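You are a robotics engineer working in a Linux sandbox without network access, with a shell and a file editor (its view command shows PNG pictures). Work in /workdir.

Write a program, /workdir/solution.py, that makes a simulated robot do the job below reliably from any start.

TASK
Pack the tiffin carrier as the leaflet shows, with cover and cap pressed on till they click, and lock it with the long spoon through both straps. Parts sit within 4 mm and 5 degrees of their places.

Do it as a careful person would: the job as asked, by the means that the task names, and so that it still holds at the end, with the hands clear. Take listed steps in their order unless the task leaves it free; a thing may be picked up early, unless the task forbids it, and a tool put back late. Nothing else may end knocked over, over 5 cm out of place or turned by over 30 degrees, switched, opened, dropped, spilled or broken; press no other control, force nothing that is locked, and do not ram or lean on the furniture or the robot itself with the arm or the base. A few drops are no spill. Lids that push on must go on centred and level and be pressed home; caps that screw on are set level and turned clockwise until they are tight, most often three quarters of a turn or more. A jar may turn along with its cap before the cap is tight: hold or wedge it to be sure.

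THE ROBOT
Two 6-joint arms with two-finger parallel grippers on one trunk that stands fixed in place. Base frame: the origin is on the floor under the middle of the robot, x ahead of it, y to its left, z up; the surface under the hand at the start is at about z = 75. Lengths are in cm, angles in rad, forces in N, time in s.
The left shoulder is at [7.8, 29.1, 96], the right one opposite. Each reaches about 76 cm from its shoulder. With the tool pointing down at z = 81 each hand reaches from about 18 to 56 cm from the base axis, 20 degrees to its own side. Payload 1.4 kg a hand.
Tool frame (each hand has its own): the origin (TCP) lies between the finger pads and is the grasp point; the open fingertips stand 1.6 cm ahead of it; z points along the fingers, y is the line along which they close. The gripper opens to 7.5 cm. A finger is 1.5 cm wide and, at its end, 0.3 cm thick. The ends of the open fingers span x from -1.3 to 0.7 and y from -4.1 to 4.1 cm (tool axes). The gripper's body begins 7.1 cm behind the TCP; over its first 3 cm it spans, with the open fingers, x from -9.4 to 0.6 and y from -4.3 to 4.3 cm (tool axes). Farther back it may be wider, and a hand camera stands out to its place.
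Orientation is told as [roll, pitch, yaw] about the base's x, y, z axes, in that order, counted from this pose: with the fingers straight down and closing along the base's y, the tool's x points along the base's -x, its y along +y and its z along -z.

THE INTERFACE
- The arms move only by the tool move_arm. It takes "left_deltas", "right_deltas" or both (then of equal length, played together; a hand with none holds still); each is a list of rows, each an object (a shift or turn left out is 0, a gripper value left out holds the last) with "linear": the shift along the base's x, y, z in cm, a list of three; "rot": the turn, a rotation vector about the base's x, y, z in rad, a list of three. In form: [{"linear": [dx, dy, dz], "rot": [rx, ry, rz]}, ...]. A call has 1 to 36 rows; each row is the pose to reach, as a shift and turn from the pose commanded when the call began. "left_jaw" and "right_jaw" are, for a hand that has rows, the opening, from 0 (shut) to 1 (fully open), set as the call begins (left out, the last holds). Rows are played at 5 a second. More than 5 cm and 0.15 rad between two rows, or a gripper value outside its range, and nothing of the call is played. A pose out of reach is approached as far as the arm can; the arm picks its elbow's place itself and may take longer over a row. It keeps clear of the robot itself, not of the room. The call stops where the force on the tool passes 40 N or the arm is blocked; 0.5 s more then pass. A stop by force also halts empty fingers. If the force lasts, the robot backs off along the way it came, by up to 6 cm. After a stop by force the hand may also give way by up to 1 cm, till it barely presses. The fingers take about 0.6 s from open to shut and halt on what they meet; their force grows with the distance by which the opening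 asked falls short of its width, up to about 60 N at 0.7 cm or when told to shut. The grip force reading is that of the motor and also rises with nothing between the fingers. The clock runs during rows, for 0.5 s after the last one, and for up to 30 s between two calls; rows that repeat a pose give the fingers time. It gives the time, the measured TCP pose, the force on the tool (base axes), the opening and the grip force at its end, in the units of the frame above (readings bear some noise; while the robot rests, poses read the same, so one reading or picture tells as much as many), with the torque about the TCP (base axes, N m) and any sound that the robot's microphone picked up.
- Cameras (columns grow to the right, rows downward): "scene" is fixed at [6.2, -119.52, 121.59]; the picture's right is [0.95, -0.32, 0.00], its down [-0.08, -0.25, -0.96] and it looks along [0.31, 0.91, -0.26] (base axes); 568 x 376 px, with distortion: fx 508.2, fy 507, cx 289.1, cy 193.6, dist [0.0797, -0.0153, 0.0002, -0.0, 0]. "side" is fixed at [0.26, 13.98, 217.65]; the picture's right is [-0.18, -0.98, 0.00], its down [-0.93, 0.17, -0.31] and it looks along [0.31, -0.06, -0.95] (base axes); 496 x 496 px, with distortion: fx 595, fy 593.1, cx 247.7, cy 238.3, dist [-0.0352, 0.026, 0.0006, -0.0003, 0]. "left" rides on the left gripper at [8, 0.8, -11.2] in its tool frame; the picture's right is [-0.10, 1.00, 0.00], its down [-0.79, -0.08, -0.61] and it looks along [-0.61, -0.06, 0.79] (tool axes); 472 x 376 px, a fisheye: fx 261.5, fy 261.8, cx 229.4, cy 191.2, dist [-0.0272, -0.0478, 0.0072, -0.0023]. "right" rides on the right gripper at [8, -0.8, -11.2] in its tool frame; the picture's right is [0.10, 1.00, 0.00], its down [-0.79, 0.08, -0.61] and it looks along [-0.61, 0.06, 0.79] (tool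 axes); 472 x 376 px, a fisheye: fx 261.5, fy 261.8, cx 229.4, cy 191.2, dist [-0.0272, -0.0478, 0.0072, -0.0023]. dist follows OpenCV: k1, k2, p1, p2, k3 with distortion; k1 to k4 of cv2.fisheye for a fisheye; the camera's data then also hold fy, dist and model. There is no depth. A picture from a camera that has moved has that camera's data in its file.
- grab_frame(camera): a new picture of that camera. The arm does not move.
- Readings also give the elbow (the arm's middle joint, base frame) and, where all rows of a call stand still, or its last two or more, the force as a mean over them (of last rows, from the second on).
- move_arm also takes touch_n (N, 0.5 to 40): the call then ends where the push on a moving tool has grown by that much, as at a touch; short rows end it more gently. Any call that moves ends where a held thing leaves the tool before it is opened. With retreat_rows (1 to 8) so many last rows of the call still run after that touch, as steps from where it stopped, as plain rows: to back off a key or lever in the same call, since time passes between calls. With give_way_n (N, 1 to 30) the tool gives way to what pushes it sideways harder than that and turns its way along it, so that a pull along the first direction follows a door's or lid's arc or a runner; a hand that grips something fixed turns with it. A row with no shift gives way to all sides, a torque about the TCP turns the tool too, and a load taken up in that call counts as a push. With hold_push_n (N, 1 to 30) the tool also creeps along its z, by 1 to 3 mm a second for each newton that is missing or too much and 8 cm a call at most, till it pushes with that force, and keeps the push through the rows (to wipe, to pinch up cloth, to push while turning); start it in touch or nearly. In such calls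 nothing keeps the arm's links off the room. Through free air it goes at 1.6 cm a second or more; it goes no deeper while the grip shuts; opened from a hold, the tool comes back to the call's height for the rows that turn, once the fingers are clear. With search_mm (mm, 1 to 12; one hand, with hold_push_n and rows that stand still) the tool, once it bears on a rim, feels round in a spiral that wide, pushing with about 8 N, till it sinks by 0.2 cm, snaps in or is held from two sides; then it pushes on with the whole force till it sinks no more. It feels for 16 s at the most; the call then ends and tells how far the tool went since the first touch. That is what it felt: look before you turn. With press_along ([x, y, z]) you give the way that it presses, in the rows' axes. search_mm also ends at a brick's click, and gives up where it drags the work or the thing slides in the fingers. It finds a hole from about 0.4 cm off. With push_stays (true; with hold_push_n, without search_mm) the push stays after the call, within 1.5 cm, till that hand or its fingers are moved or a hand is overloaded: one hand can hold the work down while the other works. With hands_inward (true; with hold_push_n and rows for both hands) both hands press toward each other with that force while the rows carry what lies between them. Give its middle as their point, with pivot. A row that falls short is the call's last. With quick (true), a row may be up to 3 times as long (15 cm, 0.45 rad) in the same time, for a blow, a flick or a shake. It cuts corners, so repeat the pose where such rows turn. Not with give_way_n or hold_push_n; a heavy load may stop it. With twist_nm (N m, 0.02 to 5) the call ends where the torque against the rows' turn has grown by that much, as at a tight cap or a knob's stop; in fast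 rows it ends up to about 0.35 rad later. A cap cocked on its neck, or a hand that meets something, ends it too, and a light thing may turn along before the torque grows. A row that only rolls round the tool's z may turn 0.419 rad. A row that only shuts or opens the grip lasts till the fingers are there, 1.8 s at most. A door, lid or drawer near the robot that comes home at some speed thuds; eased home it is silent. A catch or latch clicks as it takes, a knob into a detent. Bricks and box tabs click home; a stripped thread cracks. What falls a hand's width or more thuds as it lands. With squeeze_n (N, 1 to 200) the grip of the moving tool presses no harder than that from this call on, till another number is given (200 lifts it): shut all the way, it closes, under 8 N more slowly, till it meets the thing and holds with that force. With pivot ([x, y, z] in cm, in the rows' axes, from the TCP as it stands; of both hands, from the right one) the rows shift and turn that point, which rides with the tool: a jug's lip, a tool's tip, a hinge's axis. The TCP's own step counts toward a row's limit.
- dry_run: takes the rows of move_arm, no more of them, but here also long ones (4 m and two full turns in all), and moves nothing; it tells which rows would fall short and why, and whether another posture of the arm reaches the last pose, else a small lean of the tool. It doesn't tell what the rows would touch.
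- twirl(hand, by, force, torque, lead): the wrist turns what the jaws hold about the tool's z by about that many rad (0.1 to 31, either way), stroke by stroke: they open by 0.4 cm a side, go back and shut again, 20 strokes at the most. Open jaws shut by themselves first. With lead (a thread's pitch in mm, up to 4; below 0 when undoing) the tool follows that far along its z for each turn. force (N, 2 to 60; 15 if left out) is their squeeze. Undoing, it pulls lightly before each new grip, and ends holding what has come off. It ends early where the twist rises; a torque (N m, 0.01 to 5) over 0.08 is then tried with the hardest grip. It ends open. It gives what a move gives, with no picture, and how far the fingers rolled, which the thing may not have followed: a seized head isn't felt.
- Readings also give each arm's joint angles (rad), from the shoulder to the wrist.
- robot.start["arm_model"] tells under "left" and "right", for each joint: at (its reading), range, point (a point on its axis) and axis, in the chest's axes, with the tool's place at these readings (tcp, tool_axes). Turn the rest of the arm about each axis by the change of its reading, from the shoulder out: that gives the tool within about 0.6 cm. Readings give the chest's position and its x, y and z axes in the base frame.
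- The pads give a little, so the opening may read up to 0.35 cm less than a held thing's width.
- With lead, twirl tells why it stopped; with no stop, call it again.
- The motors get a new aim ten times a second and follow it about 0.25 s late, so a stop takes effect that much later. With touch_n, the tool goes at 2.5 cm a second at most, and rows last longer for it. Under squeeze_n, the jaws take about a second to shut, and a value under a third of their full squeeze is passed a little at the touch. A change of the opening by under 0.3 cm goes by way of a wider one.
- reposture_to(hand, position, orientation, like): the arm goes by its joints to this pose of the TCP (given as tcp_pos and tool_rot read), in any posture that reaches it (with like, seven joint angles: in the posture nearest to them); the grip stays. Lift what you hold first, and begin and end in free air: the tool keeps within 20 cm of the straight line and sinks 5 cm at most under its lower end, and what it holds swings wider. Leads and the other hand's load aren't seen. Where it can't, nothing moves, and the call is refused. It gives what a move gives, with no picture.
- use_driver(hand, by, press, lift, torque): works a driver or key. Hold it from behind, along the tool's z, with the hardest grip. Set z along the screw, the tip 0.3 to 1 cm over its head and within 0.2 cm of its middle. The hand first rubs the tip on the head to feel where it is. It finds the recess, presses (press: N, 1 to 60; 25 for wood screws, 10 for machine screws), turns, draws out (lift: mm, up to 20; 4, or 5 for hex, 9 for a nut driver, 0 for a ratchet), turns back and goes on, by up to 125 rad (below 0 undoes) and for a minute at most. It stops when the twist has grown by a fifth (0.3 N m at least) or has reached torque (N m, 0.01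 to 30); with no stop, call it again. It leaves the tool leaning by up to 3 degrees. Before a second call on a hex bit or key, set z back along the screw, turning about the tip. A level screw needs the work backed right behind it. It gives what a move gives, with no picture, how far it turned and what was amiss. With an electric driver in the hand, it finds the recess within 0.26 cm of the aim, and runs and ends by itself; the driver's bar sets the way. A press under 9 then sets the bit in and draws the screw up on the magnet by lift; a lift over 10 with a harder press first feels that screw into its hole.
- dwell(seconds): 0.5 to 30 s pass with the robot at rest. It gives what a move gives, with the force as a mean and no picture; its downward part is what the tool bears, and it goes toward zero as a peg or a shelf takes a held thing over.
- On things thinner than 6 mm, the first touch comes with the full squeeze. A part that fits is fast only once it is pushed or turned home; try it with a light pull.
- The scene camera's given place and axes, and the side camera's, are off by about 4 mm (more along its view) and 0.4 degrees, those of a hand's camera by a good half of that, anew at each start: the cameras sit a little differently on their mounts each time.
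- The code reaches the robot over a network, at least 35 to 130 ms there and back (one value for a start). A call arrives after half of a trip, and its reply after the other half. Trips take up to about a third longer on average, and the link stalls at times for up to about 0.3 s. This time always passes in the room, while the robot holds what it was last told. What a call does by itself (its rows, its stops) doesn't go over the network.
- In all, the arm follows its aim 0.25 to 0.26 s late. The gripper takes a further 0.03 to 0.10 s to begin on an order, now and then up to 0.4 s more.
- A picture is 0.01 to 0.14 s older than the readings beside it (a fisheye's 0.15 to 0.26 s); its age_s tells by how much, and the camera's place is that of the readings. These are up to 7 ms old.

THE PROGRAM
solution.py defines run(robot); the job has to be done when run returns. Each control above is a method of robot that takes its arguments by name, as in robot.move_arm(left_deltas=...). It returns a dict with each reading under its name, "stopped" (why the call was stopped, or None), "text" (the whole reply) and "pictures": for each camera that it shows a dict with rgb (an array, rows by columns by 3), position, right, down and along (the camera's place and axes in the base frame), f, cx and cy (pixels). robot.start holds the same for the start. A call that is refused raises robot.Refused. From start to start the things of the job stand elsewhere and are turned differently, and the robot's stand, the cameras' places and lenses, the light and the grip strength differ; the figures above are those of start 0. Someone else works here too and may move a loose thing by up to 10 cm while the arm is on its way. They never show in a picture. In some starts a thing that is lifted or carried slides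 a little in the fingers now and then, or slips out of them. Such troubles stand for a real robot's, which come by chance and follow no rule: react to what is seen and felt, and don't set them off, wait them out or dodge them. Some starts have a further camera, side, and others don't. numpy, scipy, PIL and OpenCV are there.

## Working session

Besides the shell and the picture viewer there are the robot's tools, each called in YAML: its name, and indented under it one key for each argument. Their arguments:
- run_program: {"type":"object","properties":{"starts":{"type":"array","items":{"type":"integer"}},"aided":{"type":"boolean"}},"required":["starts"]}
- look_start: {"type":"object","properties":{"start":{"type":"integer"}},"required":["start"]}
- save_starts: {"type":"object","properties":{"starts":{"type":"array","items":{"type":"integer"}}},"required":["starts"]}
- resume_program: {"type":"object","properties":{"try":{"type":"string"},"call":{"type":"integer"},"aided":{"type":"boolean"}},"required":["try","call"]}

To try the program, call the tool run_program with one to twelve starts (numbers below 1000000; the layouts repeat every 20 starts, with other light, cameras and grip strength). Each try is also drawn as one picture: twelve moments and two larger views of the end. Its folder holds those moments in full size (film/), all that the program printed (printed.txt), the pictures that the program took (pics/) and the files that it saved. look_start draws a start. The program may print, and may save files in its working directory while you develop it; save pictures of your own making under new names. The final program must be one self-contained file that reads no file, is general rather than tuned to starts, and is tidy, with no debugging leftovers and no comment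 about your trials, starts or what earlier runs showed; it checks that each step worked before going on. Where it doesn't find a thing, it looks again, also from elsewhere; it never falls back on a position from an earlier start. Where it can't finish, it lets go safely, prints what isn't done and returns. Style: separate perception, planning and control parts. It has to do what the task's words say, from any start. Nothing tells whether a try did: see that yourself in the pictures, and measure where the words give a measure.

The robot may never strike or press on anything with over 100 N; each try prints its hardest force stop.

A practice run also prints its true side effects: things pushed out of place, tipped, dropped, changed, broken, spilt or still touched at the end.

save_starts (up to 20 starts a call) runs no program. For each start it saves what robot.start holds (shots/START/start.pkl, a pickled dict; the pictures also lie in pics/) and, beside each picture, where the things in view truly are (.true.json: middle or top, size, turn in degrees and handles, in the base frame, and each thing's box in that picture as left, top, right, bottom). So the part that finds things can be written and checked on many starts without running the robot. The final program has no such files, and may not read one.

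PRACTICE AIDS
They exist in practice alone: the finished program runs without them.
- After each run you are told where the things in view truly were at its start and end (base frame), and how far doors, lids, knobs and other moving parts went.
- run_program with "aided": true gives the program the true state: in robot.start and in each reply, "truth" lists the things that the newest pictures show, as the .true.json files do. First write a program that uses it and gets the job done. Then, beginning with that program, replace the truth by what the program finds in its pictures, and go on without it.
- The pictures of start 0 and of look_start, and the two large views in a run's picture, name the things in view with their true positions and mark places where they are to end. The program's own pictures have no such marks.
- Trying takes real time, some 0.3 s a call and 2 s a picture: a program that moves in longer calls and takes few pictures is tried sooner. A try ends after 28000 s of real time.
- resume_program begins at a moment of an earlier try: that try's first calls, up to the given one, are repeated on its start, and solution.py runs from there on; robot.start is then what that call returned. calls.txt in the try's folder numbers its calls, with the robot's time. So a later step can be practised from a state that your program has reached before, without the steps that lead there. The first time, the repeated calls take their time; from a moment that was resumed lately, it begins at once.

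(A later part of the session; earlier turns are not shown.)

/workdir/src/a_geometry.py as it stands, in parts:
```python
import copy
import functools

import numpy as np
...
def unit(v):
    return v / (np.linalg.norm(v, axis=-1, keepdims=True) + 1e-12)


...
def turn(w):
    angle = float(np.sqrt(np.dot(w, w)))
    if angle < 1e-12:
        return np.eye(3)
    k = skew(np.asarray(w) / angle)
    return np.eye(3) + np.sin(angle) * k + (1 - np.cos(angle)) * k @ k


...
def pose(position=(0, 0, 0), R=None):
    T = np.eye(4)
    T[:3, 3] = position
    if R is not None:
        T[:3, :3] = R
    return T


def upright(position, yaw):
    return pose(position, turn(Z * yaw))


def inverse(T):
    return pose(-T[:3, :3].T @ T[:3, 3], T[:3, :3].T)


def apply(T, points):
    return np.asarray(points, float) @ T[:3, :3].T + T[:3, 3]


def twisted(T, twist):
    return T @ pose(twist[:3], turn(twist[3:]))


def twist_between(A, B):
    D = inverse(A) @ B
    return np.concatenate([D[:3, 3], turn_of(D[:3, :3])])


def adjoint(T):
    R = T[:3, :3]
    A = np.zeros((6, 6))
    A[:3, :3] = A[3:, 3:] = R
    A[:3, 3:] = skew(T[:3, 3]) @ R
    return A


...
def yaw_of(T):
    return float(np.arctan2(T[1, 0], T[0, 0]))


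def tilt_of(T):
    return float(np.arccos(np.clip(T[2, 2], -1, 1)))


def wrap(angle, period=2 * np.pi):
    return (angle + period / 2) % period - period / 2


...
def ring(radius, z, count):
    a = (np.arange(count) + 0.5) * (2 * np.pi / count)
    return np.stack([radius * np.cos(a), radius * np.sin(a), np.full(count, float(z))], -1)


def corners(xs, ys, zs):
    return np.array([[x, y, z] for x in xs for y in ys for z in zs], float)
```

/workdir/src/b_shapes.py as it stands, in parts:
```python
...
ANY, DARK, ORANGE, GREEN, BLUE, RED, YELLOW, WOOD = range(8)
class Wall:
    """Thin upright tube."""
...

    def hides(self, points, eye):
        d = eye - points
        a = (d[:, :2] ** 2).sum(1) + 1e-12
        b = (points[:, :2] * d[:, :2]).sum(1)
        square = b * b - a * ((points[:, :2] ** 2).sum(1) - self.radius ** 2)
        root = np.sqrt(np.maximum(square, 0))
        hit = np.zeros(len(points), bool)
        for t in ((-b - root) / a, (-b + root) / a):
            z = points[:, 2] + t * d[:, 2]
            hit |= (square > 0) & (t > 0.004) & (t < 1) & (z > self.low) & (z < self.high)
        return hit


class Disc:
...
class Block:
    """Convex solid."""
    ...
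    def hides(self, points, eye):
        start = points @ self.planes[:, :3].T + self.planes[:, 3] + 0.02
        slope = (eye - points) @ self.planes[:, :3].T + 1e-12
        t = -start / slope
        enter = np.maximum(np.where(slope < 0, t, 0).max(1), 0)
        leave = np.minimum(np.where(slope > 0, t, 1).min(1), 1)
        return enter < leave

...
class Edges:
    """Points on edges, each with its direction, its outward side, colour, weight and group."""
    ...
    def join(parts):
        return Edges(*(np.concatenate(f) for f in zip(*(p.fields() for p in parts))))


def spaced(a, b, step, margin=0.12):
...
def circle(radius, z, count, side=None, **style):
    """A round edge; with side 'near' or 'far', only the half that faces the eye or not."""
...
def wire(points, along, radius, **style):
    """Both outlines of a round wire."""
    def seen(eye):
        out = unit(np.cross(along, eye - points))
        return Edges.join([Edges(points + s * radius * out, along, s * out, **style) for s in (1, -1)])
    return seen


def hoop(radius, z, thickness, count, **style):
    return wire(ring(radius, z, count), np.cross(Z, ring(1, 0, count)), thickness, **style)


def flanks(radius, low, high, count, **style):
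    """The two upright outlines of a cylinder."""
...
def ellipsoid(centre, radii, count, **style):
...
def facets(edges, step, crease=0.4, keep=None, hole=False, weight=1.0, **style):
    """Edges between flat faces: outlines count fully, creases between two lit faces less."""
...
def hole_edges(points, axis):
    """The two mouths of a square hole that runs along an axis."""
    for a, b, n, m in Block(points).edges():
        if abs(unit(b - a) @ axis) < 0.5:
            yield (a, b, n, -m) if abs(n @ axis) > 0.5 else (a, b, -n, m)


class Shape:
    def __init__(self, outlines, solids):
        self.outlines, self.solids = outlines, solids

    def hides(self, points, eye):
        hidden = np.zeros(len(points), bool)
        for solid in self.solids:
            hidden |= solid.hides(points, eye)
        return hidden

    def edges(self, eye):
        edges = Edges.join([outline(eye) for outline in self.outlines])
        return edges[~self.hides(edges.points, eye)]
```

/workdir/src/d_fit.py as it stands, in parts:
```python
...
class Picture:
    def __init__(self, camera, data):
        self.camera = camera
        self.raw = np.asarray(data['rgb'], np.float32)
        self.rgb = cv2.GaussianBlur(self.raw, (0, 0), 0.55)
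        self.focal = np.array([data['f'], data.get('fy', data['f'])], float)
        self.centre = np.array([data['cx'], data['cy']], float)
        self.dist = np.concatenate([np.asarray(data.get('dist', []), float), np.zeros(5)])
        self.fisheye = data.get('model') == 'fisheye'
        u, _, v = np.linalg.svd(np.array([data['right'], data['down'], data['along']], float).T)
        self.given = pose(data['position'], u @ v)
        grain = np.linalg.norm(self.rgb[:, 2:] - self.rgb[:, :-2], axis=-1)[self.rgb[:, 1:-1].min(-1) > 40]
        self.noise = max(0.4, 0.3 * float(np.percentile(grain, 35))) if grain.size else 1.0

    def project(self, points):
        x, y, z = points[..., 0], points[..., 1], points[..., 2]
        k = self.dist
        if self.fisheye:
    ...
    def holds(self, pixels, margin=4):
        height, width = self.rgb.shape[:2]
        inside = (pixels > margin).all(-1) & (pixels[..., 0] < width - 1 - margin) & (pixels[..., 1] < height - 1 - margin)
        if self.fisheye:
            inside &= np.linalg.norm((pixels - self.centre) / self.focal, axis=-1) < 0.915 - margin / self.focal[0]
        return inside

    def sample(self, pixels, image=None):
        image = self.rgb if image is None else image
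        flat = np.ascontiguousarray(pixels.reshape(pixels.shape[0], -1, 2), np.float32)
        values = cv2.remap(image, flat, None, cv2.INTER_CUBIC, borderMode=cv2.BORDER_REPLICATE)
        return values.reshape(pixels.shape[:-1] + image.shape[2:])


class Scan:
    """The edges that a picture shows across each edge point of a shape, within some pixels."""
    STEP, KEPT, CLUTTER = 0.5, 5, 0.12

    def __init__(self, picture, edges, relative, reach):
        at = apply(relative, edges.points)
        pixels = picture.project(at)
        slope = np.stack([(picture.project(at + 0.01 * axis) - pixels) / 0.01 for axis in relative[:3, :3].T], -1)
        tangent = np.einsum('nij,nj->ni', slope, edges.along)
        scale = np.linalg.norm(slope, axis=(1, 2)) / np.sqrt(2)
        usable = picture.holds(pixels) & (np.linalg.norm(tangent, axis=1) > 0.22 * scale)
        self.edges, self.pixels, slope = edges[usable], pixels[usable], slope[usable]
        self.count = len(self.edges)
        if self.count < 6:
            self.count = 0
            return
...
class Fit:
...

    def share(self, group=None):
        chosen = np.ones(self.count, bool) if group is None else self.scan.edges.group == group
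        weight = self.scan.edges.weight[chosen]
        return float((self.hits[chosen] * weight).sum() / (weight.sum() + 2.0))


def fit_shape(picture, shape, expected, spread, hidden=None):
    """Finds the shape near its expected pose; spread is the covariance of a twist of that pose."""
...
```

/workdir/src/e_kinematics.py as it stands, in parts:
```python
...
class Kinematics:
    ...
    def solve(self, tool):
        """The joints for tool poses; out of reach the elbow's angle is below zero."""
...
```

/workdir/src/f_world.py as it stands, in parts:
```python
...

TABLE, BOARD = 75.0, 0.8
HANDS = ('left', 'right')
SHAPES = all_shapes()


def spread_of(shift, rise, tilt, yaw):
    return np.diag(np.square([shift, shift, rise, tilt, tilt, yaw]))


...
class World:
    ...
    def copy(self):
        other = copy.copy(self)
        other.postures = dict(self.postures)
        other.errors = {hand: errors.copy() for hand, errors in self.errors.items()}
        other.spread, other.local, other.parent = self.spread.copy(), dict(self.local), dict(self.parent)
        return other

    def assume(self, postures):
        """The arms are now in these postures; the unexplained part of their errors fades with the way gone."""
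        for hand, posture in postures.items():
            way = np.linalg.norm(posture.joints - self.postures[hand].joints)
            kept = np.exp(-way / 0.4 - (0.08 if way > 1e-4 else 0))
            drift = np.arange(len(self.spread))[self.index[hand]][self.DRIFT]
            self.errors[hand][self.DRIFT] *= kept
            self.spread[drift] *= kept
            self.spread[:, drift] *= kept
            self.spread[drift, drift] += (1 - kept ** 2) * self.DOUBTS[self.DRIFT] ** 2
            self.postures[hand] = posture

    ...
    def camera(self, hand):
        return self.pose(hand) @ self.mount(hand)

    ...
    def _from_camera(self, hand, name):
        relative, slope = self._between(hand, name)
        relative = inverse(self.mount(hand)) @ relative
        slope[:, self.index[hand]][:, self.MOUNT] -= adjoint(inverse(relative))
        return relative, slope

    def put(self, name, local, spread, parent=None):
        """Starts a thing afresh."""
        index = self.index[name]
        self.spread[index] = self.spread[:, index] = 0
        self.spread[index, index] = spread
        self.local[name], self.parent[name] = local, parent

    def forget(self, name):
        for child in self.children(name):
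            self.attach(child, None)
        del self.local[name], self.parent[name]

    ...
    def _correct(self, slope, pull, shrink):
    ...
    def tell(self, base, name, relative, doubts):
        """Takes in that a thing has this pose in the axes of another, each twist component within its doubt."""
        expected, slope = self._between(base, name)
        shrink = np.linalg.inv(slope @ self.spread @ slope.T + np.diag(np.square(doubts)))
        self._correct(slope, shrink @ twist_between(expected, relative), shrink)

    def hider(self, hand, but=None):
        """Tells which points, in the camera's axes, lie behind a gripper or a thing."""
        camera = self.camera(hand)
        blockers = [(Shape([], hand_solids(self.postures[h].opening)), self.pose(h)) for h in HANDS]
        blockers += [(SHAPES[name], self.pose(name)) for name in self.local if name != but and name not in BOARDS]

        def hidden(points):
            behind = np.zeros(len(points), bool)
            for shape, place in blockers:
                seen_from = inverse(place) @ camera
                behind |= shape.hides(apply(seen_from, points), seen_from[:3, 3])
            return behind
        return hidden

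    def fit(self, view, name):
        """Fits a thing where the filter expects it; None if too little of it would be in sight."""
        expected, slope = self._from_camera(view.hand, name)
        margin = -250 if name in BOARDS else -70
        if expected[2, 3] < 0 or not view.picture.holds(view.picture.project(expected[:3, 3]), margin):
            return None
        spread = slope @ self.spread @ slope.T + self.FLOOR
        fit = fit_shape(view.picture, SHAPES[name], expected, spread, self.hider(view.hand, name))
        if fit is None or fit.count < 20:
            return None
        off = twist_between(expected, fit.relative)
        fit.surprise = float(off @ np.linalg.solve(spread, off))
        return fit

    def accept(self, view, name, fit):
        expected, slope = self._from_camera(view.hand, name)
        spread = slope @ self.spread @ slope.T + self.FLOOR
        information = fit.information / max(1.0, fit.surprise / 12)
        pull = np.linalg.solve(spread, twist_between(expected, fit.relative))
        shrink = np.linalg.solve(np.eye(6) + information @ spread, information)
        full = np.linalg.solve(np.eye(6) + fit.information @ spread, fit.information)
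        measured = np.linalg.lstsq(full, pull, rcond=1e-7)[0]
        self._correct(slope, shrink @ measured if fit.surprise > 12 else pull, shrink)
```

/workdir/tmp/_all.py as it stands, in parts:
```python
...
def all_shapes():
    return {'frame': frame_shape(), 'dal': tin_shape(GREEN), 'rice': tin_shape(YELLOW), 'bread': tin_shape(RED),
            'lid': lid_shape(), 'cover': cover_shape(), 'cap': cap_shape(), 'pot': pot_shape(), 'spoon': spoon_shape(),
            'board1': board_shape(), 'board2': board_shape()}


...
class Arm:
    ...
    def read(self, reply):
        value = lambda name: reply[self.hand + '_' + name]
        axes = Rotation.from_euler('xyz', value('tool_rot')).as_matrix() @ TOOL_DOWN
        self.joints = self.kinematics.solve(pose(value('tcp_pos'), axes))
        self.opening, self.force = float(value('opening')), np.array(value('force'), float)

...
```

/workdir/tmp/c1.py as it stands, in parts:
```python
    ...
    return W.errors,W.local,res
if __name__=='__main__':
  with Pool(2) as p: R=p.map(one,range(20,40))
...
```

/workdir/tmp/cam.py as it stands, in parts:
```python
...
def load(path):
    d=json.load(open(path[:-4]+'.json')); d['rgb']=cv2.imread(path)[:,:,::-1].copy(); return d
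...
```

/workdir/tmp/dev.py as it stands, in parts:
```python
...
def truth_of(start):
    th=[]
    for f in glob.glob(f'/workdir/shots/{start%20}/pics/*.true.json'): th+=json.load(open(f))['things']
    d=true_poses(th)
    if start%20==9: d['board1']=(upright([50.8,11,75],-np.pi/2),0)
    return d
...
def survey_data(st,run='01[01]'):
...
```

View /workdir/tmp/a.jpg

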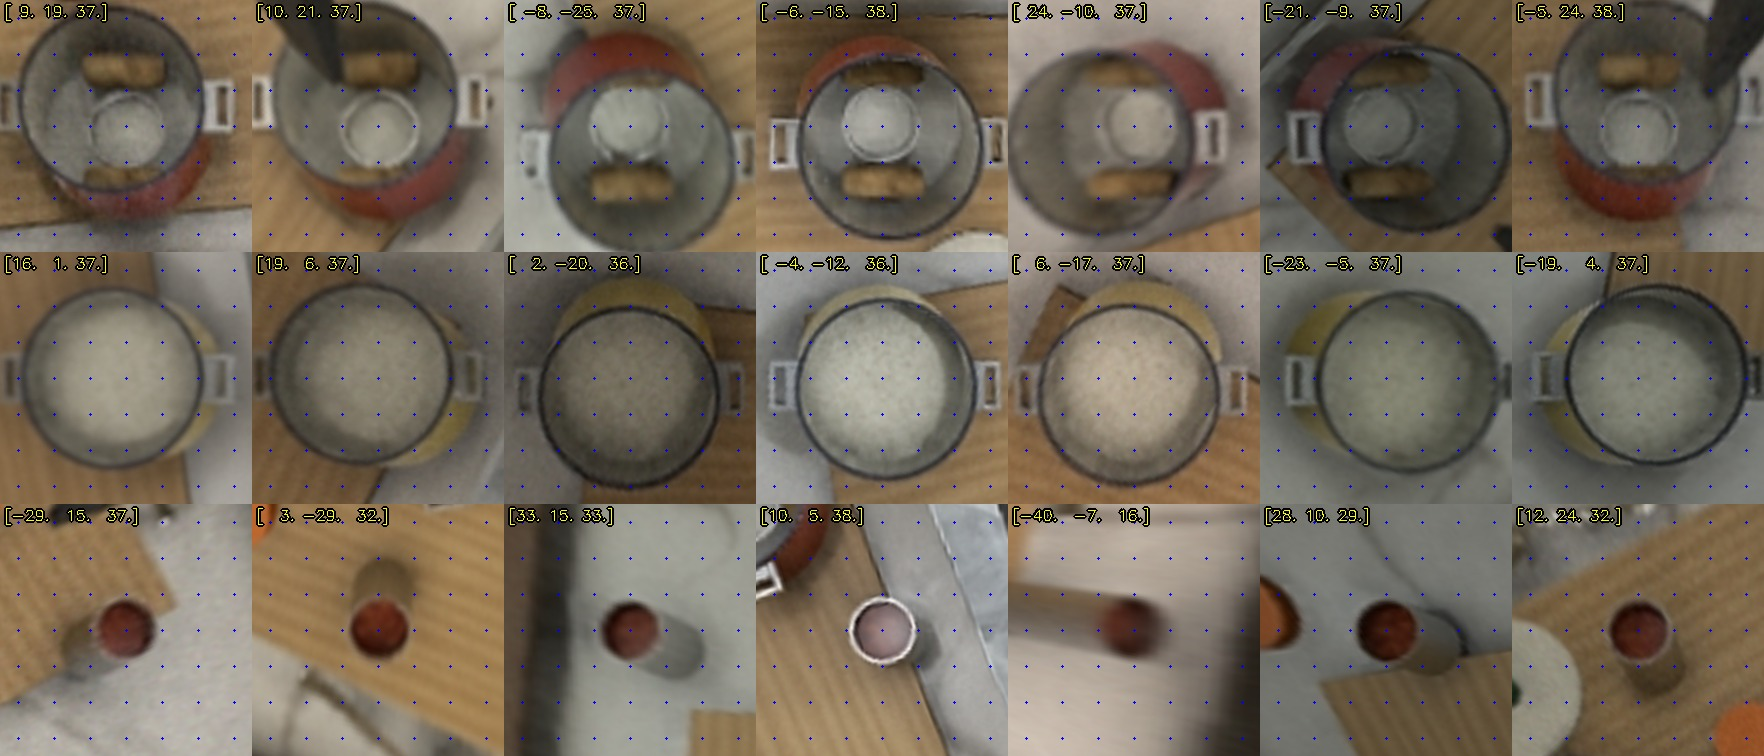

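```bash
cd /workdir && export OMP_NUM_THREADS=1 OPENBLAS_NUM_THREADS=1 && cat > src/c_models.py <<'E'


class Patch:
    """Points of one colour: log red/green, log green/blue and log light against white, each with its spread."""

    def __init__(self, points, shade, normals=Z):
        self.points, self.normals = points, np.broadcast_to(normals, points.shape)
        self.mean, self.spread = np.array(shade, np.float32)

    def likeness(self, tones):
        return 1 / (1 + np.square((tones - self.mean) / self.spread).sum(-1) ** 2)


class Shape:
    """Outlines to fit, solids that hide, patches to recognise it by, and a flat sketch to search with."""

    def __init__(self, outlines, solids, patches=(), sketch=()):
        self.outlines, self.solids, self.patches, self.sketch = outlines, solids, patches, sketch

    def hides(self, points, eye):
        hidden = np.zeros(len(points), bool)
        for solid in self.solids:
            hidden |= solid.hides(points, eye)
        return hidden

    def edges(self, eye):
        edges = Edges.join([outline(eye) for outline in self.outlines])
        return edges[~self.hides(edges.points, eye)]


# Each part's origin is the middle of its underside, with x through its ears or straps.
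TINS, BOARDS = ('dal', 'rice', 'bread'), ('board1', 'board2')
BODY, EARS, REST = range(3)
TABLE, BOARD, BOARD_HALF = 75.0, 0.8, np.array([16, 11.5])
TIN_RADIUS, TIN_HEIGHT, TIN_EARS = 4.7, 4.0, (2.9, 3.35)
LID_RADIUS, LID_EARS, LID_BAR = 4.8, (0.3, 0.7), 3.55
PLATE_RADIUS, PLATE, STRAP_FACES, STRAP_HALF, STRAP_TOP, SLOT = 5.0, 0.3, (5.5, 5.8), 0.8, 15.2, (13.5, 14.1)
COVER_RADIUS, KNOB_RADIUS, KNOB_TOP = 4.45, 0.87, 1.4
CAP_RADIUS, CAP_HEIGHT, POT_RADIUS, POT_HEIGHT = 2.1, 1.0, 1.8, 2.6
SPOON_TIP, BOWL, BOWL_RADII = -8.95, np.array([6.8, 0, 0]), np.array([2.15, 1.5, 0.35])

SHADES = {'dal': [(0.22, 0.85, -0.15), (0.14, 0.45, 0.6)], 'cream': [(0.01, 0.05, 0.03), (0.1, 0.11, 0.5)],
          'orange': [(0.52, 0.6, 0.05), (0.18, 0.32, 0.6)], 'knob': [(-0.38, 0.25, -0.45), (0.28, 0.22, 0.6)],
          'pickle': [(0.52, 0.22, -0.5), (0.36, 0.28, 0.7)], 'steel': [(0.01, 0.02, -0.15), (0.14, 0.16, 0.9)],
          'blue': [(-0.26, -0.36, -0.2), (0.18, 0.18, 0.7)], 'wood': [(0.17, 0.28, -0.1), (0.1, 0.12, 0.6)],
          'roll': [(0.2, 0.33, -0.6), (0.14, 0.22, 0.6)], 'green': [(-0.12, 0.33, -0.65), (0.2, 0.25, 0.6)],
          'yellow': [(0.1, 0.5, -0.25), (0.16, 0.36, 0.6)], 'red': [(0.48, 0.22, -0.5), (0.32, 0.24, 0.6)]}


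def dots(inner, outer, z):
    return np.vstack([ring(radius, z, 7 + 2 * i) for i, radius in enumerate(np.linspace(inner, outer, 3))])


def round_sketch(radius, z, count=24):
    return ring(radius, z, count), ring(1, 0, count)


def ears(low, high):
    outlines, solids = [], []
    for s in (1, -1):
        def box(x0, x1, y0, y1):
            return corners((s * x0, s * x1), (y0, y1), (low, high))
        style = dict(weight=0.7, group=EARS)
        outlines += [facets(Block(box(4.5, 6.2, -1.25, 1.25)).edges(), 0.3, keep=lambda p: np.abs(p[:, 0]) > 4.95, **style),
                     facets(hole_edges(box(5.35, 5.95, -1, 1), Z), 0.3, crease=1.0, hole=True, **style)]
        solids += [Block(box(*span)) for span in ((4.6, 5.35, -1.25, 1.25), (5.95, 6.2, -1.25, 1.25),
                                                  (4.7, 6.2, 1, 1.25), (4.7, 6.2, -1.25, -1))]
    return outlines, solids


def tin_shape(colour, shade, filling):
    outlines, solids = ears(*TIN_EARS)
    outlines += [hoop(4.66, TIN_HEIGHT - 0.13, 0.14, 64, colour=DARK),
                 circle(TIN_RADIUS, 0.05, 56, 'near', colour=colour, weight=0.6, group=REST),
                 flanks(TIN_RADIUS, 0.5, 2.6, 5, colour=colour, weight=0.6, group=REST)]
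    solids += [Wall(TIN_RADIUS - 0.06, 0, TIN_HEIGHT - 0.28), Disc(TIN_RADIUS - 0.1, 0.2)]
    wall = Patch(np.vstack([ring(TIN_RADIUS, z, 28) for z in (0.9, 1.9)]), SHADES[shade], np.tile(ring(1, 0, 28), (2, 1)))
    return Shape(outlines, solids, filling + [wall], round_sketch(4.66, TIN_HEIGHT - 0.13))


def lid_shape():
    outlines, solids = ears(*LID_EARS)
    rim = circle(LID_RADIUS, 0.45, 80, colour=BLUE)(Z)
    rim = rim[np.abs(rim.points[:, 1]) > 1.5]
    outlines += [lambda eye: rim, wire(spaced((0, -1.3, LID_BAR), (0, 1.3, LID_BAR), 0.3), Y, 0.32, group=EARS)]
    outlines += [wire(spaced((0, y, 1.5), (0, y, 2.4), 0.3), Z, 0.32, weight=0.4, group=REST) for y in (2.1, -2.1)]
    solids += [Disc(LID_RADIUS - 0.05, 0.45), Disc(3.2, 0.85),
               Block(corners((-0.24, 0.24), (-2.2, 2.2), (LID_BAR - 0.24, LID_BAR + 0.24)))]
    return Shape(outlines, solids, [Patch(dots(2.6, 4.1, 0.9), SHADES['blue'])], round_sketch(LID_RADIUS, 0.45))


def frame_shape():
    top = circle(PLATE_RADIUS, PLATE, 72)(Z)
    top = top[np.abs(top.points[:, 1]) > 1.0]
    outlines = [lambda eye: top, circle(PLATE_RADIUS, 0, 72, 'near', weight=0.5)]
    solids = [Disc(PLATE_RADIUS - 0.05, PLATE)]
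    for s in (1, -1):
        xs, ys = s * np.array(STRAP_FACES), (-STRAP_HALF, STRAP_HALF)
        tip = corners(xs, (-0.35, 0.35), (STRAP_TOP,))
        whole = Block(np.vstack([corners(xs, ys, (0, 14.4)), tip]))
        outlines += [facets(whole.edges(), 0.55, keep=lambda p: (p[:, 2] > 0.4) & (p[:, 2] < 13), group=REST),
                     facets(whole.edges(), 0.22, keep=lambda p: p[:, 2] >= 13, group=EARS),
                     facets(hole_edges(corners(xs, (-0.5, 0.5), SLOT), X), 0.22, crease=0.7, hole=True, group=EARS)]
        solids += [Block(corners(xs, ys, (0, SLOT[0]))), Block(np.vstack([corners(xs, ys, (SLOT[1], 14.4)), tip]))]
        solids += [Block(corners(xs, (t * 0.5, t * STRAP_HALF), (13, 14.3))) for t in (1, -1)]
    return Shape(outlines, solids, [Patch(dots(1, 4, PLATE), SHADES['steel'])], round_sketch(PLATE_RADIUS, PLATE))


def can(radius, low, high, count, **style):
    return [circle(radius, high, count, 'far', **style), circle(radius, low, count, 'near', **style),
            flanks(radius, low + 0.25, high - 0.25, 3, **style)]


def cover_shape():
    outlines = can(KNOB_RADIUS, 0.2, KNOB_TOP, 24, colour=GREEN) + [circle(COVER_RADIUS, 0.2, 64, group=REST)]
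    solids = [Disc(COVER_RADIUS - 0.05, 0.18), Wall(KNOB_RADIUS - 0.05, 0, KNOB_TOP), Disc(KNOB_RADIUS - 0.05, KNOB_TOP - 0.02)]
    patches = [Patch(dots(0.1, 0.5, KNOB_TOP), SHADES['knob']), Patch(dots(2.2, 3.7, 0.2), SHADES['cream'])]
    return Shape(outlines, solids, patches, round_sketch(COVER_RADIUS, 0.2))


def cap_shape():
    outlines = can(CAP_RADIUS, 0, CAP_HEIGHT, 48, colour=ORANGE)
    outlines.append(circle(CAP_RADIUS, CAP_HEIGHT, 48, 'near', weight=0.4, group=REST))
    solids = [Wall(CAP_RADIUS - 0.05, 0, CAP_HEIGHT), Disc(CAP_RADIUS - 0.05, CAP_HEIGHT - 0.02)]
    return Shape(outlines, solids, [Patch(dots(0.4, 1.6, CAP_HEIGHT), SHADES['orange'])], round_sketch(CAP_RADIUS, 0.6))


def pot_shape():
    outlines = can(POT_RADIUS, 0, POT_HEIGHT, 36, weight=0.5, group=REST) + [circle(1.62, POT_HEIGHT, 44, colour=RED)]
    solids = [Wall(POT_RADIUS - 0.05, 0, POT_HEIGHT - 0.1), Disc(1.6, 2.0)]
    return Shape(outlines, solids, [Patch(dots(0.3, 1.1, POT_HEIGHT), SHADES['pickle'])], round_sketch(1.62, POT_HEIGHT))


def spoon_shape():
    zs = (-0.1, 0.15)
    stem = Block(np.vstack([corners((-8.1, 4.8), (-0.4, 0.4), zs), corners((SPOON_TIP,), (-0.15, 0.15), zs)]))
    outlines = [facets(stem.edges(), 0.45, keep=lambda p: (p[:, 0] < 4.4) & (p[:, 0] > -8.1)),
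                facets(stem.edges(), 0.2, keep=lambda p: p[:, 0] <= -8.1, group=EARS),
                ellipsoid(BOWL, BOWL_RADII, 36, group=REST)]
    bowl = Block(np.vstack([ring(0.93, 0, 12), Z * 0.9, -Z * 0.9]) * BOWL_RADII + BOWL)
    patch = Patch(np.vstack([spaced((-8, 0, 0.15), (4, 0, 0.15), 1.0), ring(0.7, 0.35, 10) + BOWL]), SHADES['steel'])
    sides = np.vstack([spaced((-8.4, y, 0), (4.4, y, 0), 1.4) for y in (0.4, -0.4)])
    sketch = (np.vstack([sides, ring(1, 0, 14) * BOWL_RADII + BOWL]),
              np.vstack([np.tile(Y, (len(sides), 1)), unit(ring(1, 0, 14) / BOWL_RADII)]))
    return Shape(outlines, [stem, bowl], [patch], sketch)


def board_shape():
    (a, b), top = BOARD_HALF, BOARD
    slab = Block(corners((-a, a), (-b, b), (0, top)))
    patch = Patch(corners(np.linspace(1 - a, a - 1, 6), np.linspace(1 - b, b - 1, 5), (top,)), SHADES['wood'])
    long = np.vstack([spaced((-a, y, top), (a, y, top), 3.5) for y in (b, -b)])
    short = np.vstack([spaced((x, -b, top), (x, b, top), 3.5) for x in (a, -a)])
    sketch = np.vstack([long, short]), np.vstack([np.tile(Y, (len(long), 1)), np.tile(X, (len(short), 1))])
    return Shape([facets(slab.edges(), 1.0, crease=0, colour=WOOD)], [slab], [patch], sketch)


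SHAPES = {'frame': frame_shape(), 'lid': lid_shape(), 'cover': cover_shape(), 'cap': cap_shape(), 'pot': pot_shape(),
          'dal': tin_shape(GREEN, 'green', [Patch(dots(1, 3, 2.1), SHADES['dal'])]),
          'rice': tin_shape(YELLOW, 'yellow', [Patch(dots(1, 3.3, 2.1), SHADES['cream'])]),
          'bread': tin_shape(RED, 'red', [Patch(dots(0.4, 1.4, 0.4), SHADES['steel'])]),
          'spoon': spoon_shape(), 'board1': board_shape(), 'board2': board_shape()}


def hand_solids(opening):
    """The gripper in its own axes: both fingers first, then the rail, the motor, the camera's rod and the camera."""
    return gripper_at(round(opening * 10) / 10)


@functools.lru_cache(None)
def gripper_at(opening):
    solids = []
    for s in (1, -1):
        def level(x, thickness, z):
            return corners((x, 0.7), (s * opening / 2, s * (opening / 2 + thickness)), (z,))
        solids += [Block(np.vstack([level(-0.5, 0.3, 1.6), level(-2.9, 0.9, -1.0)])),
                   Block(np.vstack([level(-2.9, 0.9, -1.0), level(-5.2, 1.8, -3.3), level(-9.4, 2.7, -5.4), level(-9.4, 2.7, -6.4)]))]
    return solids + [Block(corners((-9.5, 0.7), (-4.3, 4.3), (-8.9, -5.6))), Block(corners((-9, -1.6), (-2.9, 2.9), (-11, -8.9))),
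                     Block(corners((-7.3, -1.5), (-2.9, 2.9), (-26, -11))), Block(corners((-1.6, 6.5), (-1.2, 1.2), (-12.2, -10.8))),
                     Block(corners((6.2, 9.8), (-2.2, 2.2), (-12.9, -9.5)))]
E
python3 - <<'E'
s=open('src/b_shapes.py').read()
s=s[:s.index("\n\nclass Shape:")].rstrip()+"\n"
open('src/b_shapes.py','w').write(s)
s=open('src/f_world.py').read()
s=s.replace("TABLE, BOARD = 75.0, 0.8\n","").replace("SHAPES = all_shapes()\n","")
s=s.replace('''        blockers = [(Shape([], hand_solids(self.postures[h].opening)), self.pose(h)) for h in HANDS]
''','''        blockers = [(Shape([], hand_solids(self.postures[h].opening)[:7 if h == hand else None]), self.pose(h)) for h in HANDS]
''')
a=s.index("        def hidden(points):"); b=s.index("    def fit(self")
s=s[:a]+'''        def hidden(points):
            behind = np.zeros(len(points), bool)
            for shape, place in blockers:
                seen_from = inverse(place) @ camera
                behind |= shape.hides(apply(seen_from, points), seen_from[:3, 3], margin=0.2)
            return behind
        return hidden

'''+s[b:]
s=s.replace('''        fit = fit_shape(view.picture, SHAPES[name], expected, spread, self.hider(view.hand, name))
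''','''        hidden = self.hider(view.hand, name)
        fit = fit_shape(view.picture, SHAPES[name], expected, spread, hidden)
''').replace('''        return fit

    def accept''','''        fit.likeness = view.picture.likeness(SHAPES[name], fit.relative, hidden)
        return fit

    def accept''')
a=s.index("    def accept")
s=s[:a]+'''    def accept(self, view, name, fit):
        expected, slope = self._from_camera(view.hand, name)
        spread = slope @ self.spread @ slope.T + self.FLOOR
        pull = np.linalg.solve(spread, twist_between(expected, fit.relative))
        self._correct(slope, pull, np.linalg.solve(np.eye(6) + fit.information @ spread, fit.information))
'''
open('src/f_world.py','w').write(s)
s=open('src/b_shapes.py').read()
s=s.replace("def hides(self, points, eye):","def hides(self, points, eye, margin):")
s=s.replace("self.planes[:, 3] + 0.02","self.planes[:, 3] - margin")
s=s.replace("square = b * b - a * ((points[:, :2] ** 2).sum(1) - self.radius ** 2)","square = b * b - a * ((points[:, :2] ** 2).sum(1) - self.radius ** 2)")
s=s.replace("(z > self.low) & (z < self.high)","(z > self.low) & (z < self.high + 2 * margin)")
open('src/b_shapes.py','w').write(s)
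s=open('src/c_models.py').read()
s=s.replace("def hides(self, points, eye):","def hides(self, points, eye, margin=-0.02):").replace("solid.hides(points, eye)","solid.hides(points, eye, margin)")
open('src/c_models.py','w').write(s)
s=open('src/d_fit.py').read()
s=s.replace('''if grain.size else 1.0
''','''if grain.size else 1.0
        logs = np.log(self.rgb[:230:3, ::3].reshape(-1, 3) + 12)
        pale = (np.ptp(logs, axis=1) < 0.3) & (logs.mean(1) > np.log(102)) & (logs.max(1) < np.log(262))
        self.white = np.median(logs[pale], 0) if pale.sum() > 200 else np.full(3, np.log(165), np.float32)
''')
s=s.replace('''        return values.reshape(pixels.shape[:-1] + image.shape[2:])
''','''        return values.reshape(pixels.shape[:-1] + image.shape[2:])

    def tones(self, rgb):
        log = np.log(np.maximum(rgb, 0) + 12) - self.white
        return np.stack([log[..., 0] - log[..., 1], log[..., 1] - log[..., 2], log.max(-1)], -1)

    def likeness(self, shape, relative, hidden):
        """How well the colours agree with the shape's, in its least agreeing patch that is in sight."""
        eye, likeness = inverse(relative)[:3, 3], 1.0
        for patch in shape.patches:
            at = apply(relative, patch.points)
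            pixels = self.project(at)
            seen = (unit(eye - patch.points) * patch.normals).sum(1) > 0.3
            seen &= self.holds(pixels) & ~shape.hides(patch.points, eye) & ~hidden(at)
            if seen.sum() >= 6:
                likeness = min(likeness, float(patch.likeness(self.tones(self.sample(pixels[seen][None]))).mean()))
        return likeness
''')
s=s.replace('''    def share(self, group=None):''','''    def share(self, group=None):''')
open('src/d_fit.py','w').write(s.rstrip()+"\n")
for f in ('d_fit','b_shapes','c_models'):
    s=open(f'src/{f}.py').read(); open(f'src/{f}.py','w').write("\n\n"+s.lstrip("\n"))
s=open('src/a_geometry.py').read(); open('src/a_geometry.py','w').write(s.rstrip()+"\n")
s=open('src/e_kinematics.py').read(); open('src/e_kinematics.py','w').write("\n\n"+s.strip("\n")+"\n")
E
cd tmp; cat > p1.py <<'E'
from dev import *
cal=pickle.load(open('cal.pkl','rb'))
R={}; L={}
for st in range(20,40):
    W,views=survey_data(st); W.errors,W.local=cal[st]; W.parent={n:None for n in W.local}
    for v in views:
        W.assume(v.postures); pic=v.picture; C=W.camera(v.hand)
        for n in SHAPES:
            rel=inverse(C)@W.pose(n); eye=inverse(rel)[:3,3]; hid=W.hider(v.hand,n)
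            L.setdefault(n,[]).append(pic.likeness(SHAPES[n],rel,hid))
            if n in TINS:
                p=SHAPES[n].patches[-1]; pts=p.points
                at=apply(rel,pts); pix=pic.project(at); vis=pic.holds(pix)&~SHAPES[n].hides(pts,eye)&~hid(at)&((unit(eye-pts)*p.normals).sum(1)>.3)
                if vis.sum()>6: R.setdefault(n,[]).append(np.median(pic.tones(pic.sample(pix[vis][None]))[0],0))
for k,a in R.items(): print(k,len(a),*np.percentile(a,[0,5,50,95,100],axis=0).T)
for k,a in L.items(): a=np.array(a); print(k,np.percentile(a[a<1],[0,2,10,50,90]))
E
python3 p1.py
```

```text
dal 125 [-0.28 -0.24 -0.17 -0.09  0.02] [0.08 0.13 0.31 0.4  0.44] [-1.31 -1.11 -0.87 -0.58 -0.39]
bread 88 [0.27 0.33 0.51 0.66 0.68] [-0.03  0.01  0.26  0.33  0.37] [-0.96 -0.86 -0.64 -0.38 -0.21]
rice 117 [0.04 0.08 0.12 0.16 0.19] [0.23 0.33 0.51 0.66 0.87] [-0.78 -0.58 -0.32 -0.16 -0.06]
frame [0.76 0.9  0.96 1.   1.  ]
lid [0.64 0.69 0.72 0.82 0.92]
cover [0.53 0.57 0.78 0.94 0.99]
cap [0.76 0.81 0.92 0.98 1.  ]
pot [0.18 0.47 0.61 0.85 0.95]
dal [0.3  0.38 0.49 0.68 0.92]
rice [0.25 0.49 0.66 0.86 0.99]
bread [0.28 0.42 0.49 0.72 0.98]
spoon [0.57 0.75 0.83 0.91 0.99]
board1 [0.65 0.75 0.88 0.94 0.99]
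board2 [0.69 0.79 0.84 0.92 0.98]
```

```bash
cd /workdir && export OMP_NUM_THREADS=1 OPENBLAS_NUM_THREADS=1 && python3 - <<'E'
s=open('src/c_models.py').read()
a=s.index("          'roll':"); b=s.index("\n\n\ndef dots")
s=s[:a]+"""          'green': [(-0.17, 0.3, -0.85), (0.2, 0.28, 0.65)], 'yellow': [(0.12, 0.52, -0.33), (0.16, 0.36, 0.6)],
          'red': [(0.5, 0.22, -0.62), (0.33, 0.3, 0.65)]}"""+s[b:]
s=s.replace('''          'spoon': spoon_shape(), 'board1': board_shape(), 'board2': board_shape()}
''','''          'spoon': spoon_shape(), 'board1': board_shape(), 'board2': board_shape()}
RADII = {'frame': PLATE_RADIUS, 'lid': LID_RADIUS, 'cover': COVER_RADIUS, 'cap': CAP_RADIUS, 'pot': POT_RADIUS,
         'spoon': BOWL_RADII[1], **{tin: TIN_RADIUS for tin in TINS}}
ROUND, EARED = ('cover', 'cap', 'pot'), TINS + ('lid',)
''')
open('src/c_models.py','w').write(s)
E
cat > src/g_find.py <<'E'


# ======================================================================================
# Perception 4: searching whole pictures for a thing, and testing each lead in all views.
# ======================================================================================

class Layer:
    """A picture laid onto a level plane, with its edges as complex numbers of doubled direction."""

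    def __init__(self, picture, camera, z, step):
        self.picture, self.step = picture, step
        self.places = np.stack(np.meshgrid(np.arange(14, 74, step), camera[1, 3] + np.arange(-42, 42, step), [z], indexing='ij'), -1)[:, :, 0]
        self.rays = self.places - camera[:3, 3]
        pixels = picture.project(self.rays @ camera[:3, :3])
        self.seen = picture.holds(pixels) & (np.linalg.norm(self.rays, axis=-1) < -3.2 * self.rays[..., 2])
        self.rgb = np.maximum(picture.sample(pixels, picture.smooth), 0)

    def edges(self, blur):
        log = np.log(self.rgb + 25)
        slope = cv2.Sobel(log, -1, 0, 1, scale=0.25) + 1j * cv2.Sobel(log, -1, 1, 0, scale=0.25)
        doubled = (slope * slope).mean(-1)
        field = doubled / (np.abs(doubled) + 0.05 ** 2) * self.seen
        return (cv2.GaussianBlur(field.real, (0, 0), blur) + 1j * cv2.GaussianBlur(field.imag, (0, 0), blur)).astype(np.complex64)

    def colour(self, patch):
        return (patch.likeness(self.picture.tones(self.rgb)) * self.seen).astype(np.float32)

    def uprights(self):
        """Edges that run toward the point under the camera, as those of upright things do."""
        across = -np.exp(-2j * np.arctan2(self.rays[..., 1], self.rays[..., 0]))
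        return cv2.dilate((self.edges(0.7) * across).real.astype(np.float32), np.ones((3, 3)))


def gathered(field, offsets, factors):
    """At each place, the mean of the field at some offsets (in cells) from it."""
    offsets = np.rint(offsets[:, :2]).astype(int)
    pad = np.abs(offsets).max()
    padded, (rows, columns) = np.pad(field, pad), field.shape
    total = sum(f * padded[i:i + rows, j:j + columns] for (i, j), f in zip(offsets + pad, factors))
    return total.real / len(offsets)


def leads_in(picture, camera, name):
    """The two likeliest poses of a thing in one picture, in the camera's axes, each with a score."""
    shape, step = SHAPES[name], 0.6 if name in BOARDS else 0.3
    floor = TABLE + (0 if name in BOARDS else 1.5 if name == 'spoon' else BOARD / 2)
    points, normals = shape.sketch
    layer = Layer(picture, camera, floor + points[0, 2], step)
    edges = layer.edges(1.3 if name in BOARDS else 0.7)
    patches = [patch for patch in shape.patches if patch.normals[0, 2] > 0.5]
    colours = [Layer(picture, camera, floor + patch.points[0, 2], step).colour(patch) for patch in patches]

    def score_at(yaw):
        R = turn(Z * yaw).T / step
        factors = np.exp(-2j * (np.arctan2(normals[:, 1], normals[:, 0]) + yaw)).astype(np.complex64)
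        score = np.maximum(gathered(edges, points @ R, factors), 0)
        for patch, colour in zip(patches, colours):
            score *= gathered(colour, patch.points @ R, itertools.repeat(1))
        return score

    if name == 'frame':
        plate, yaws = cv2.dilate(score_at(0), np.ones((3, 3))), np.arange(0, np.pi, 0.1)
        straps = np.mean([Layer(picture, camera, TABLE + z, step).uprights() for z in np.arange(2, 14, 2.2)], 0)
        offsets = [turn(Z * yaw)[:, 0] * np.mean(STRAP_FACES) / step for yaw in yaws]
        scores = [plate * np.minimum(gathered(straps, o[None], [1]), gathered(straps, -o[None], [1])) for o in offsets]
    else:
        yaws = np.arange(0, np.pi if name in BOARDS else 2 * np.pi if name == 'spoon' else 0.01, 0.07)
        scores = [score_at(yaw) for yaw in yaws]
    best, headings, leads = np.max(scores, 0), np.argmax(scores, 0), []
    for _ in range(2):
        cell = np.unravel_index(np.argmax(best), best.shape)
        place = layer.places[cell]
        leads.append((float(best[cell]), inverse(camera) @ upright((place[0], place[1], floor), yaws[headings[cell]])))
        best[np.linalg.norm(layer.places - place, axis=-1) < (15 if name in BOARDS else 3)] = 0
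    return leads


def quality(fit):
    """From 0 to 1: how well a fit's edges and colours agree with the picture."""
    return 0.0 if fit is None else fit.share() * min(1.0, fit.likeness / 0.4) * min(1.0, 25 / (fit.surprise + 1e-9))


class Finder:
    GOOD, MOST_LEADS = 0.58, 10

    def __init__(self, world):
        self.world = world

    def find(self, name, views):
        """Searches the views for a thing and enters it into the world; tells whether it was found."""
        world, now = self.world, dict(self.world.postures)
        if name in world.local:
            world.forget(name)
        leads = []
        for view in views:
            world.assume(view.postures)
            leads += [(score, view, relative) for score, relative in leads_in(view.picture, world.camera(view.hand), name)]
        leads.sort(key=lambda lead: -lead[0])
        best, most, explained = None, 0.12, []
        for score, view, relative in leads[:self.MOST_LEADS]:
            if any(self._same(trial, name, view, relative) for trial in explained):
                continue
            trial = world.copy()
            evidence = self._test(trial, name, view, relative, views)
            if evidence > 0.5:
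                explained.append(trial)
            if evidence > most:
                best, most = trial, evidence
        if best is not None:
            world.adopt(best)
        world.assume(now)
        self.evidence = most
        return best is not None

    @staticmethod
    def _same(trial, name, view, relative):
        trial.assume(view.postures)
        return np.linalg.norm((trial.camera(view.hand) @ relative - trial.pose(name))[:2, 3]) < 3.5

    def _test(self, trial, name, view, relative, views):
        """Takes a lead for true and sums up how much the views speak for or against it."""
        trial.assume(view.postures)
        place = trial.camera(view.hand) @ relative
        if self._taken(trial, name, place):
            return 0.0
        trial.put(name, place, self._doubt(trial, name, place))
        trial.tell(view.hand, name, inverse(trial.pose(view.hand)) @ place, (0.9, 0.9, 1.5, 1, 1, 0.15))
        if name in EARED:
            self._turn_to_ears(trial, name, view)
        evidence = 0.0
        for other in sorted(views, key=lambda v: np.linalg.norm(v.picture.given[:3, 3] - place[:3, 3]) * (v is not view)):
            trial.assume(other.postures)
            fit = trial.fit(other, name)
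            if quality(fit) > self.GOOD:
                trial.accept(other, name, fit)
            elif other is view:
                return 0.0
            if fit is not None:
                evidence += (quality(fit) - 0.5) * min(1.0, fit.scan.weight.sum() / 40)
        return evidence

    @staticmethod
    def _taken(world, name, place):
        rivals = [other for other in world.local if (other in BOARDS) == (name in BOARDS) and other != 'spoon']
        gaps = [np.linalg.norm((world.pose(other) - place)[:2, 3]) - (15 if name in BOARDS else RADII[other]) for other in rivals]
        return min(gaps, default=1) < 0

    @staticmethod
    def _doubt(world, name, place):
        if name in BOARDS:
            return spread_of(10, 0.02, 0.001, 1)
        if name == 'spoon':
            return spread_of(10, 0.7, 0.04, 1)
        return spread_of(10, 0.5, 0.12 if world.rest_height(name, place) is None else 0.02, 0.001 if name in ROUND else 1)

    @staticmethod
    def _turn_to_ears(trial, name, view):
        fit = trial.fit(view, name)
        if fit is None:
            return
        hidden, spread = trial.hider(view.hand, name), spread_of(0.06, 0.1, 0.02, 0.12)
        fits = [fit_shape(view.picture, SHAPES[name], twisted(fit.relative, np.append(np.zeros(5), yaw)), spread, hidden)
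                for yaw in np.arange(12) * np.pi / 12]
        best = max(filter(None, fits), key=lambda f: f.share(EARS), default=fit)
        trial.turn_about(name, yaw_of(inverse(fit.relative) @ best.relative) + yaw_of(inverse(trial.pose(name)) @ trial.camera(view.hand) @ fit.relative))
E
python3 - <<'E'
s=open('src/a_geometry.py').read().replace("import functools","import functools\nimport itertools"); open('src/a_geometry.py','w').write(s)
s=open('src/d_fit.py').read().replace("""0.55)
        self.focal""","""0.55)
        self.smooth = cv2.GaussianBlur(self.raw, (0, 0), 1.0)
        self.focal"""); open('src/d_fit.py','w').write(s)
s=open('src/f_world.py').read()
s=s.replace('''    def assume(self''','''    def adopt(self, other):
        self.__dict__.update(other.__dict__)

    def assume(self''')
s=s.replace('''    def forget(self''','''    def turn_about(self, name, yaw):
        """Turns a thing's estimate about its own upright axis."""
        change, index = upright((0, 0, 0), yaw), self.index[name]
        lever = adjoint(inverse(change))
        self.local[name] = self.local[name] @ change
        self.spread[index] = lever @ self.spread[index]
        self.spread[:, index] = self.spread[:, index] @ lever.T

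    def over_boards(self, points):
        """How far inside the nearest board's edge each point is."""
        inside = np.full(np.shape(points)[:-1], -np.inf)
        for board in BOARDS:
            if board in self.local:
                off = np.abs(apply(inverse(self.local[board]), points)[..., :2]) - BOARD_HALF
                inside = np.maximum(inside, -np.linalg.norm(np.maximum(off, 0), axis=-1) - np.minimum(off.max(-1), 0))
        return inside

    def rest_height(self, name, place):
        """The height at which a round thing stands level here; None where it may lean on a board's edge."""
        inside = self.over_boards(place[:3, 3])
        return TABLE + BOARD if inside > 1.0 else TABLE if inside < -RADII[name] - 0.7 else None

    def forget(self''')
open('src/f_world.py','w').write(s)
E
cd tmp; cat > s3.py <<'E'
from dev import *
from multiprocessing import Pool
ORDER=['board1','board2','lid','cap','dal','rice','bread','cover','pot','frame','spoon']
def one(st):
    W,views=survey_data(st); tr=truth_of(st); F=Finder(W); s='%d'%st; t=time.time()
    for n in ORDER:
        ok=F.find(n,views); s+=' %s %.1f'%(n[:3],F.evidence)
        if not ok: s+=' MISSING'
    if 'board2' in W.local and W.local['board1'][1,3]<W.local['board2'][1,3]: tr['board1'],tr['board2']=tr['board2'],tr['board1']
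    s+=' %.0fs'%(time.time()-t)
    for n in W.local:
        T=W.pose(n); d=(T-tr[n][0])[:3,3]; dy=0 if n in ROUND else wrap(yaw_of(T)-yaw_of(tr[n][0]),2*np.pi if n=='spoon' else np.pi); dt=np.degrees(tilt_of(T))-tr[n][1]
        if np.linalg.norm(d)>0.8 or abs(dy)>0.06 or abs(dt)>3: s+='\n    BAD %s %s yaw %.2f tilt %.0f/%.0f'%(n,d,dy,np.degrees(tilt_of(T)),tr[n][1])
    print(s,flush=True); return W
if __name__=='__main__':
  sts=[int(a) for a in sys.argv[1:]] or range(20,40)
  with Pool(2) as p: R=p.map(one,sts,1)
  if len(sts)==20: pickle.dump(dict(zip(sts,R)),open('worlds.pkl','wb'))
E
time python3 s3.py
```

```text
21 boa 2.7 boa 2.0 lid 1.7 cap 1.6 dal 2.1 ric 2.6 bre 1.7 cov 3.9 pot 2.9 fra 3.4 spo 2.7 15s
    BAD pot [ 0.25 -0.05 -0.05] yaw 0.00 tilt 3/0
20 boa 2.9 boa 2.7 lid 2.1 cap 2.2 dal 2.0 ric 2.8 bre 1.0 cov 2.3 pot 1.6 fra 3.6 spo 2.5 15s
    BAD pot [ 0.3  -0.07  0.01] yaw 0.00 tilt 4/0
    BAD spoon [ 0.64  0.5  -0.27] yaw -0.04 tilt 2/0
22 boa 3.2 boa 2.8 lid 3.1 cap 1.8 dal 2.1 ric 3.0 bre 1.1 cov 3.6 pot 1.6 fra 3.6 spo 3.5 14s
23 boa 2.7 boa 2.2 lid 1.8 cap 2.2 dal 2.6 ric 2.9 bre 1.0 cov 3.0 pot 0.7 fra 4.2 spo 3.4 18s
25 boa 3.3 boa 3.1 lid 2.1 cap 1.7 dal 2.6 ric 3.4 bre 1.8 cov 4.2 pot 1.0 fra 3.2 spo 3.1 14s
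    BAD pot [ 0.06 -0.2   0.11] yaw 0.00 tilt 12/18
24 boa 2.9 boa 2.3 lid 1.1 cap 3.1 dal 2.0 ric 2.4 bre 1.2 cov 3.9 pot 1.4 fra 3.6 spo 2.7 19s
26 boa 2.2 boa 2.3 lid 1.2 cap 1.1 dal 1.7 ric 2.1 bre 0.9 cov 2.5 pot 1.0 fra 3.3 spo 2.6 17s
    BAD cap [ 0.15  0.11 -0.18] yaw 0.00 tilt 9/17
    BAD spoon [ 0.65  0.27 -0.51] yaw 0.00 tilt 2/0
27 boa 3.3 boa 1.6 lid 1.6 cap 3.8 dal 1.9 ric 2.7 bre 1.8 cov 2.5 pot 1.8 fra 3.4 spo 2.1 19s
    BAD cap [ 0.26 -0.09 -0.02] yaw 0.00 tilt 3/0
28 boa 3.1 boa 2.3 lid 1.6 cap 3.1 dal 2.8 ric 2.8 bre 2.3 cov 3.8 pot 3.6 fra 3.9 spo 1.8 18s
    BAD spoon [ 0.97 -1.57 -0.7 ] yaw 0.03 tilt 2/0
29 boa 3.0 boa 1.7 lid 1.7 cap 2.7 dal 2.4 ric 3.0 bre 2.3 cov 2.8 pot 2.5 fra 3.6 spo 0.3 17s
    BAD cap [ 0.38  0.1  -0.02] yaw 0.00 tilt 8/13
    BAD spoon [-29.65  58.19  -0.6 ] yaw 2.75 tilt 3/0
30 boa 2.2 boa 2.1 lid 1.3 cap 3.1 dal 2.9 ric 2.3 bre 2.3 cov 3.6 pot 2.2 fra 3.3 spo 0.9 18s
    BAD spoon [10.92 55.41  0.35] yaw 0.09 tilt 1/0
31 boa 2.9 boa 1.0 lid 2.6 cap 1.5 dal 1.4 ric 2.3 bre 0.6 cov 3.7 pot 1.6 fra 3.4 spo 3.3 19s
32 boa 3.2 boa 2.7 lid 2.4 cap 1.7 dal 2.1 ric 2.8 bre 1.3 cov 3.4 pot 1.5 fra 3.3 spo 2.8 15s
    BAD spoon [0.79 0.46 0.01] yaw -0.07 tilt 4/0
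33 boa 2.6 boa 1.8 lid 1.0 cap 3.2 dal 2.3 ric 2.8 bre 1.3 cov 3.8 pot 1.1 fra 3.3 spo 2.7 20s
    BAD pot [ 0.1  -0.23  0.09] yaw 0.00 tilt 18/22
34 boa 3.2 boa 1.9 lid 1.4 cap 2.9 dal 1.9 ric 2.8 bre 1.9 cov 4.5 pot 2.8 fra 3.6 spo 2.2 18s
35 boa 2.8 boa 2.6 lid 1.6 cap 3.5 dal 2.8 ric 3.0 bre 2.5 cov 4.0 pot 2.5 fra 3.9 spo 2.3 18s
36 boa 2.7 boa 2.6 lid 2.1 cap 1.9 dal 2.4 ric 2.5 bre 2.1 cov 3.6 pot 1.6 fra 1.0 spo 2.7 15s
    BAD frame [0.1  0.08 0.26] yaw -0.41 tilt 1/0
    BAD spoon [ 0.36 -0.06  0.18] yaw -0.00 tilt 3/0
37 boa 2.9 boa 1.7 lid 2.6 cap 2.9 dal 1.9 ric 2.7 bre 0.1 MISSING cov 3.4 pot 2.3 fra 4.0 spo 3.4 14s
    BAD pot [-0.05  0.03 -0.03] yaw 0.00 tilt 3/0
38 boa 3.2 boa 2.5 lid 1.5 cap 2.8 dal 2.4 ric 2.8 bre 1.8 cov 2.3 pot 3.7 fra 3.6 spo 2.3 17s
    BAD spoon [ 0.85 -0.13 -0.26] yaw -0.04 tilt 4/0
39 boa 2.8 boa 2.1 lid 2.2 cap 1.5 dal 1.4 ric 1.4 bre 0.4 cov 3.3 pot 2.1 fra 3.4 spo 3.2 20s
    BAD cap [ 0.05  0.18 -0.07] yaw 0.00 tilt 4/0
real	2m57.775s
user	5m38.470s
sys	0m3.844s
```

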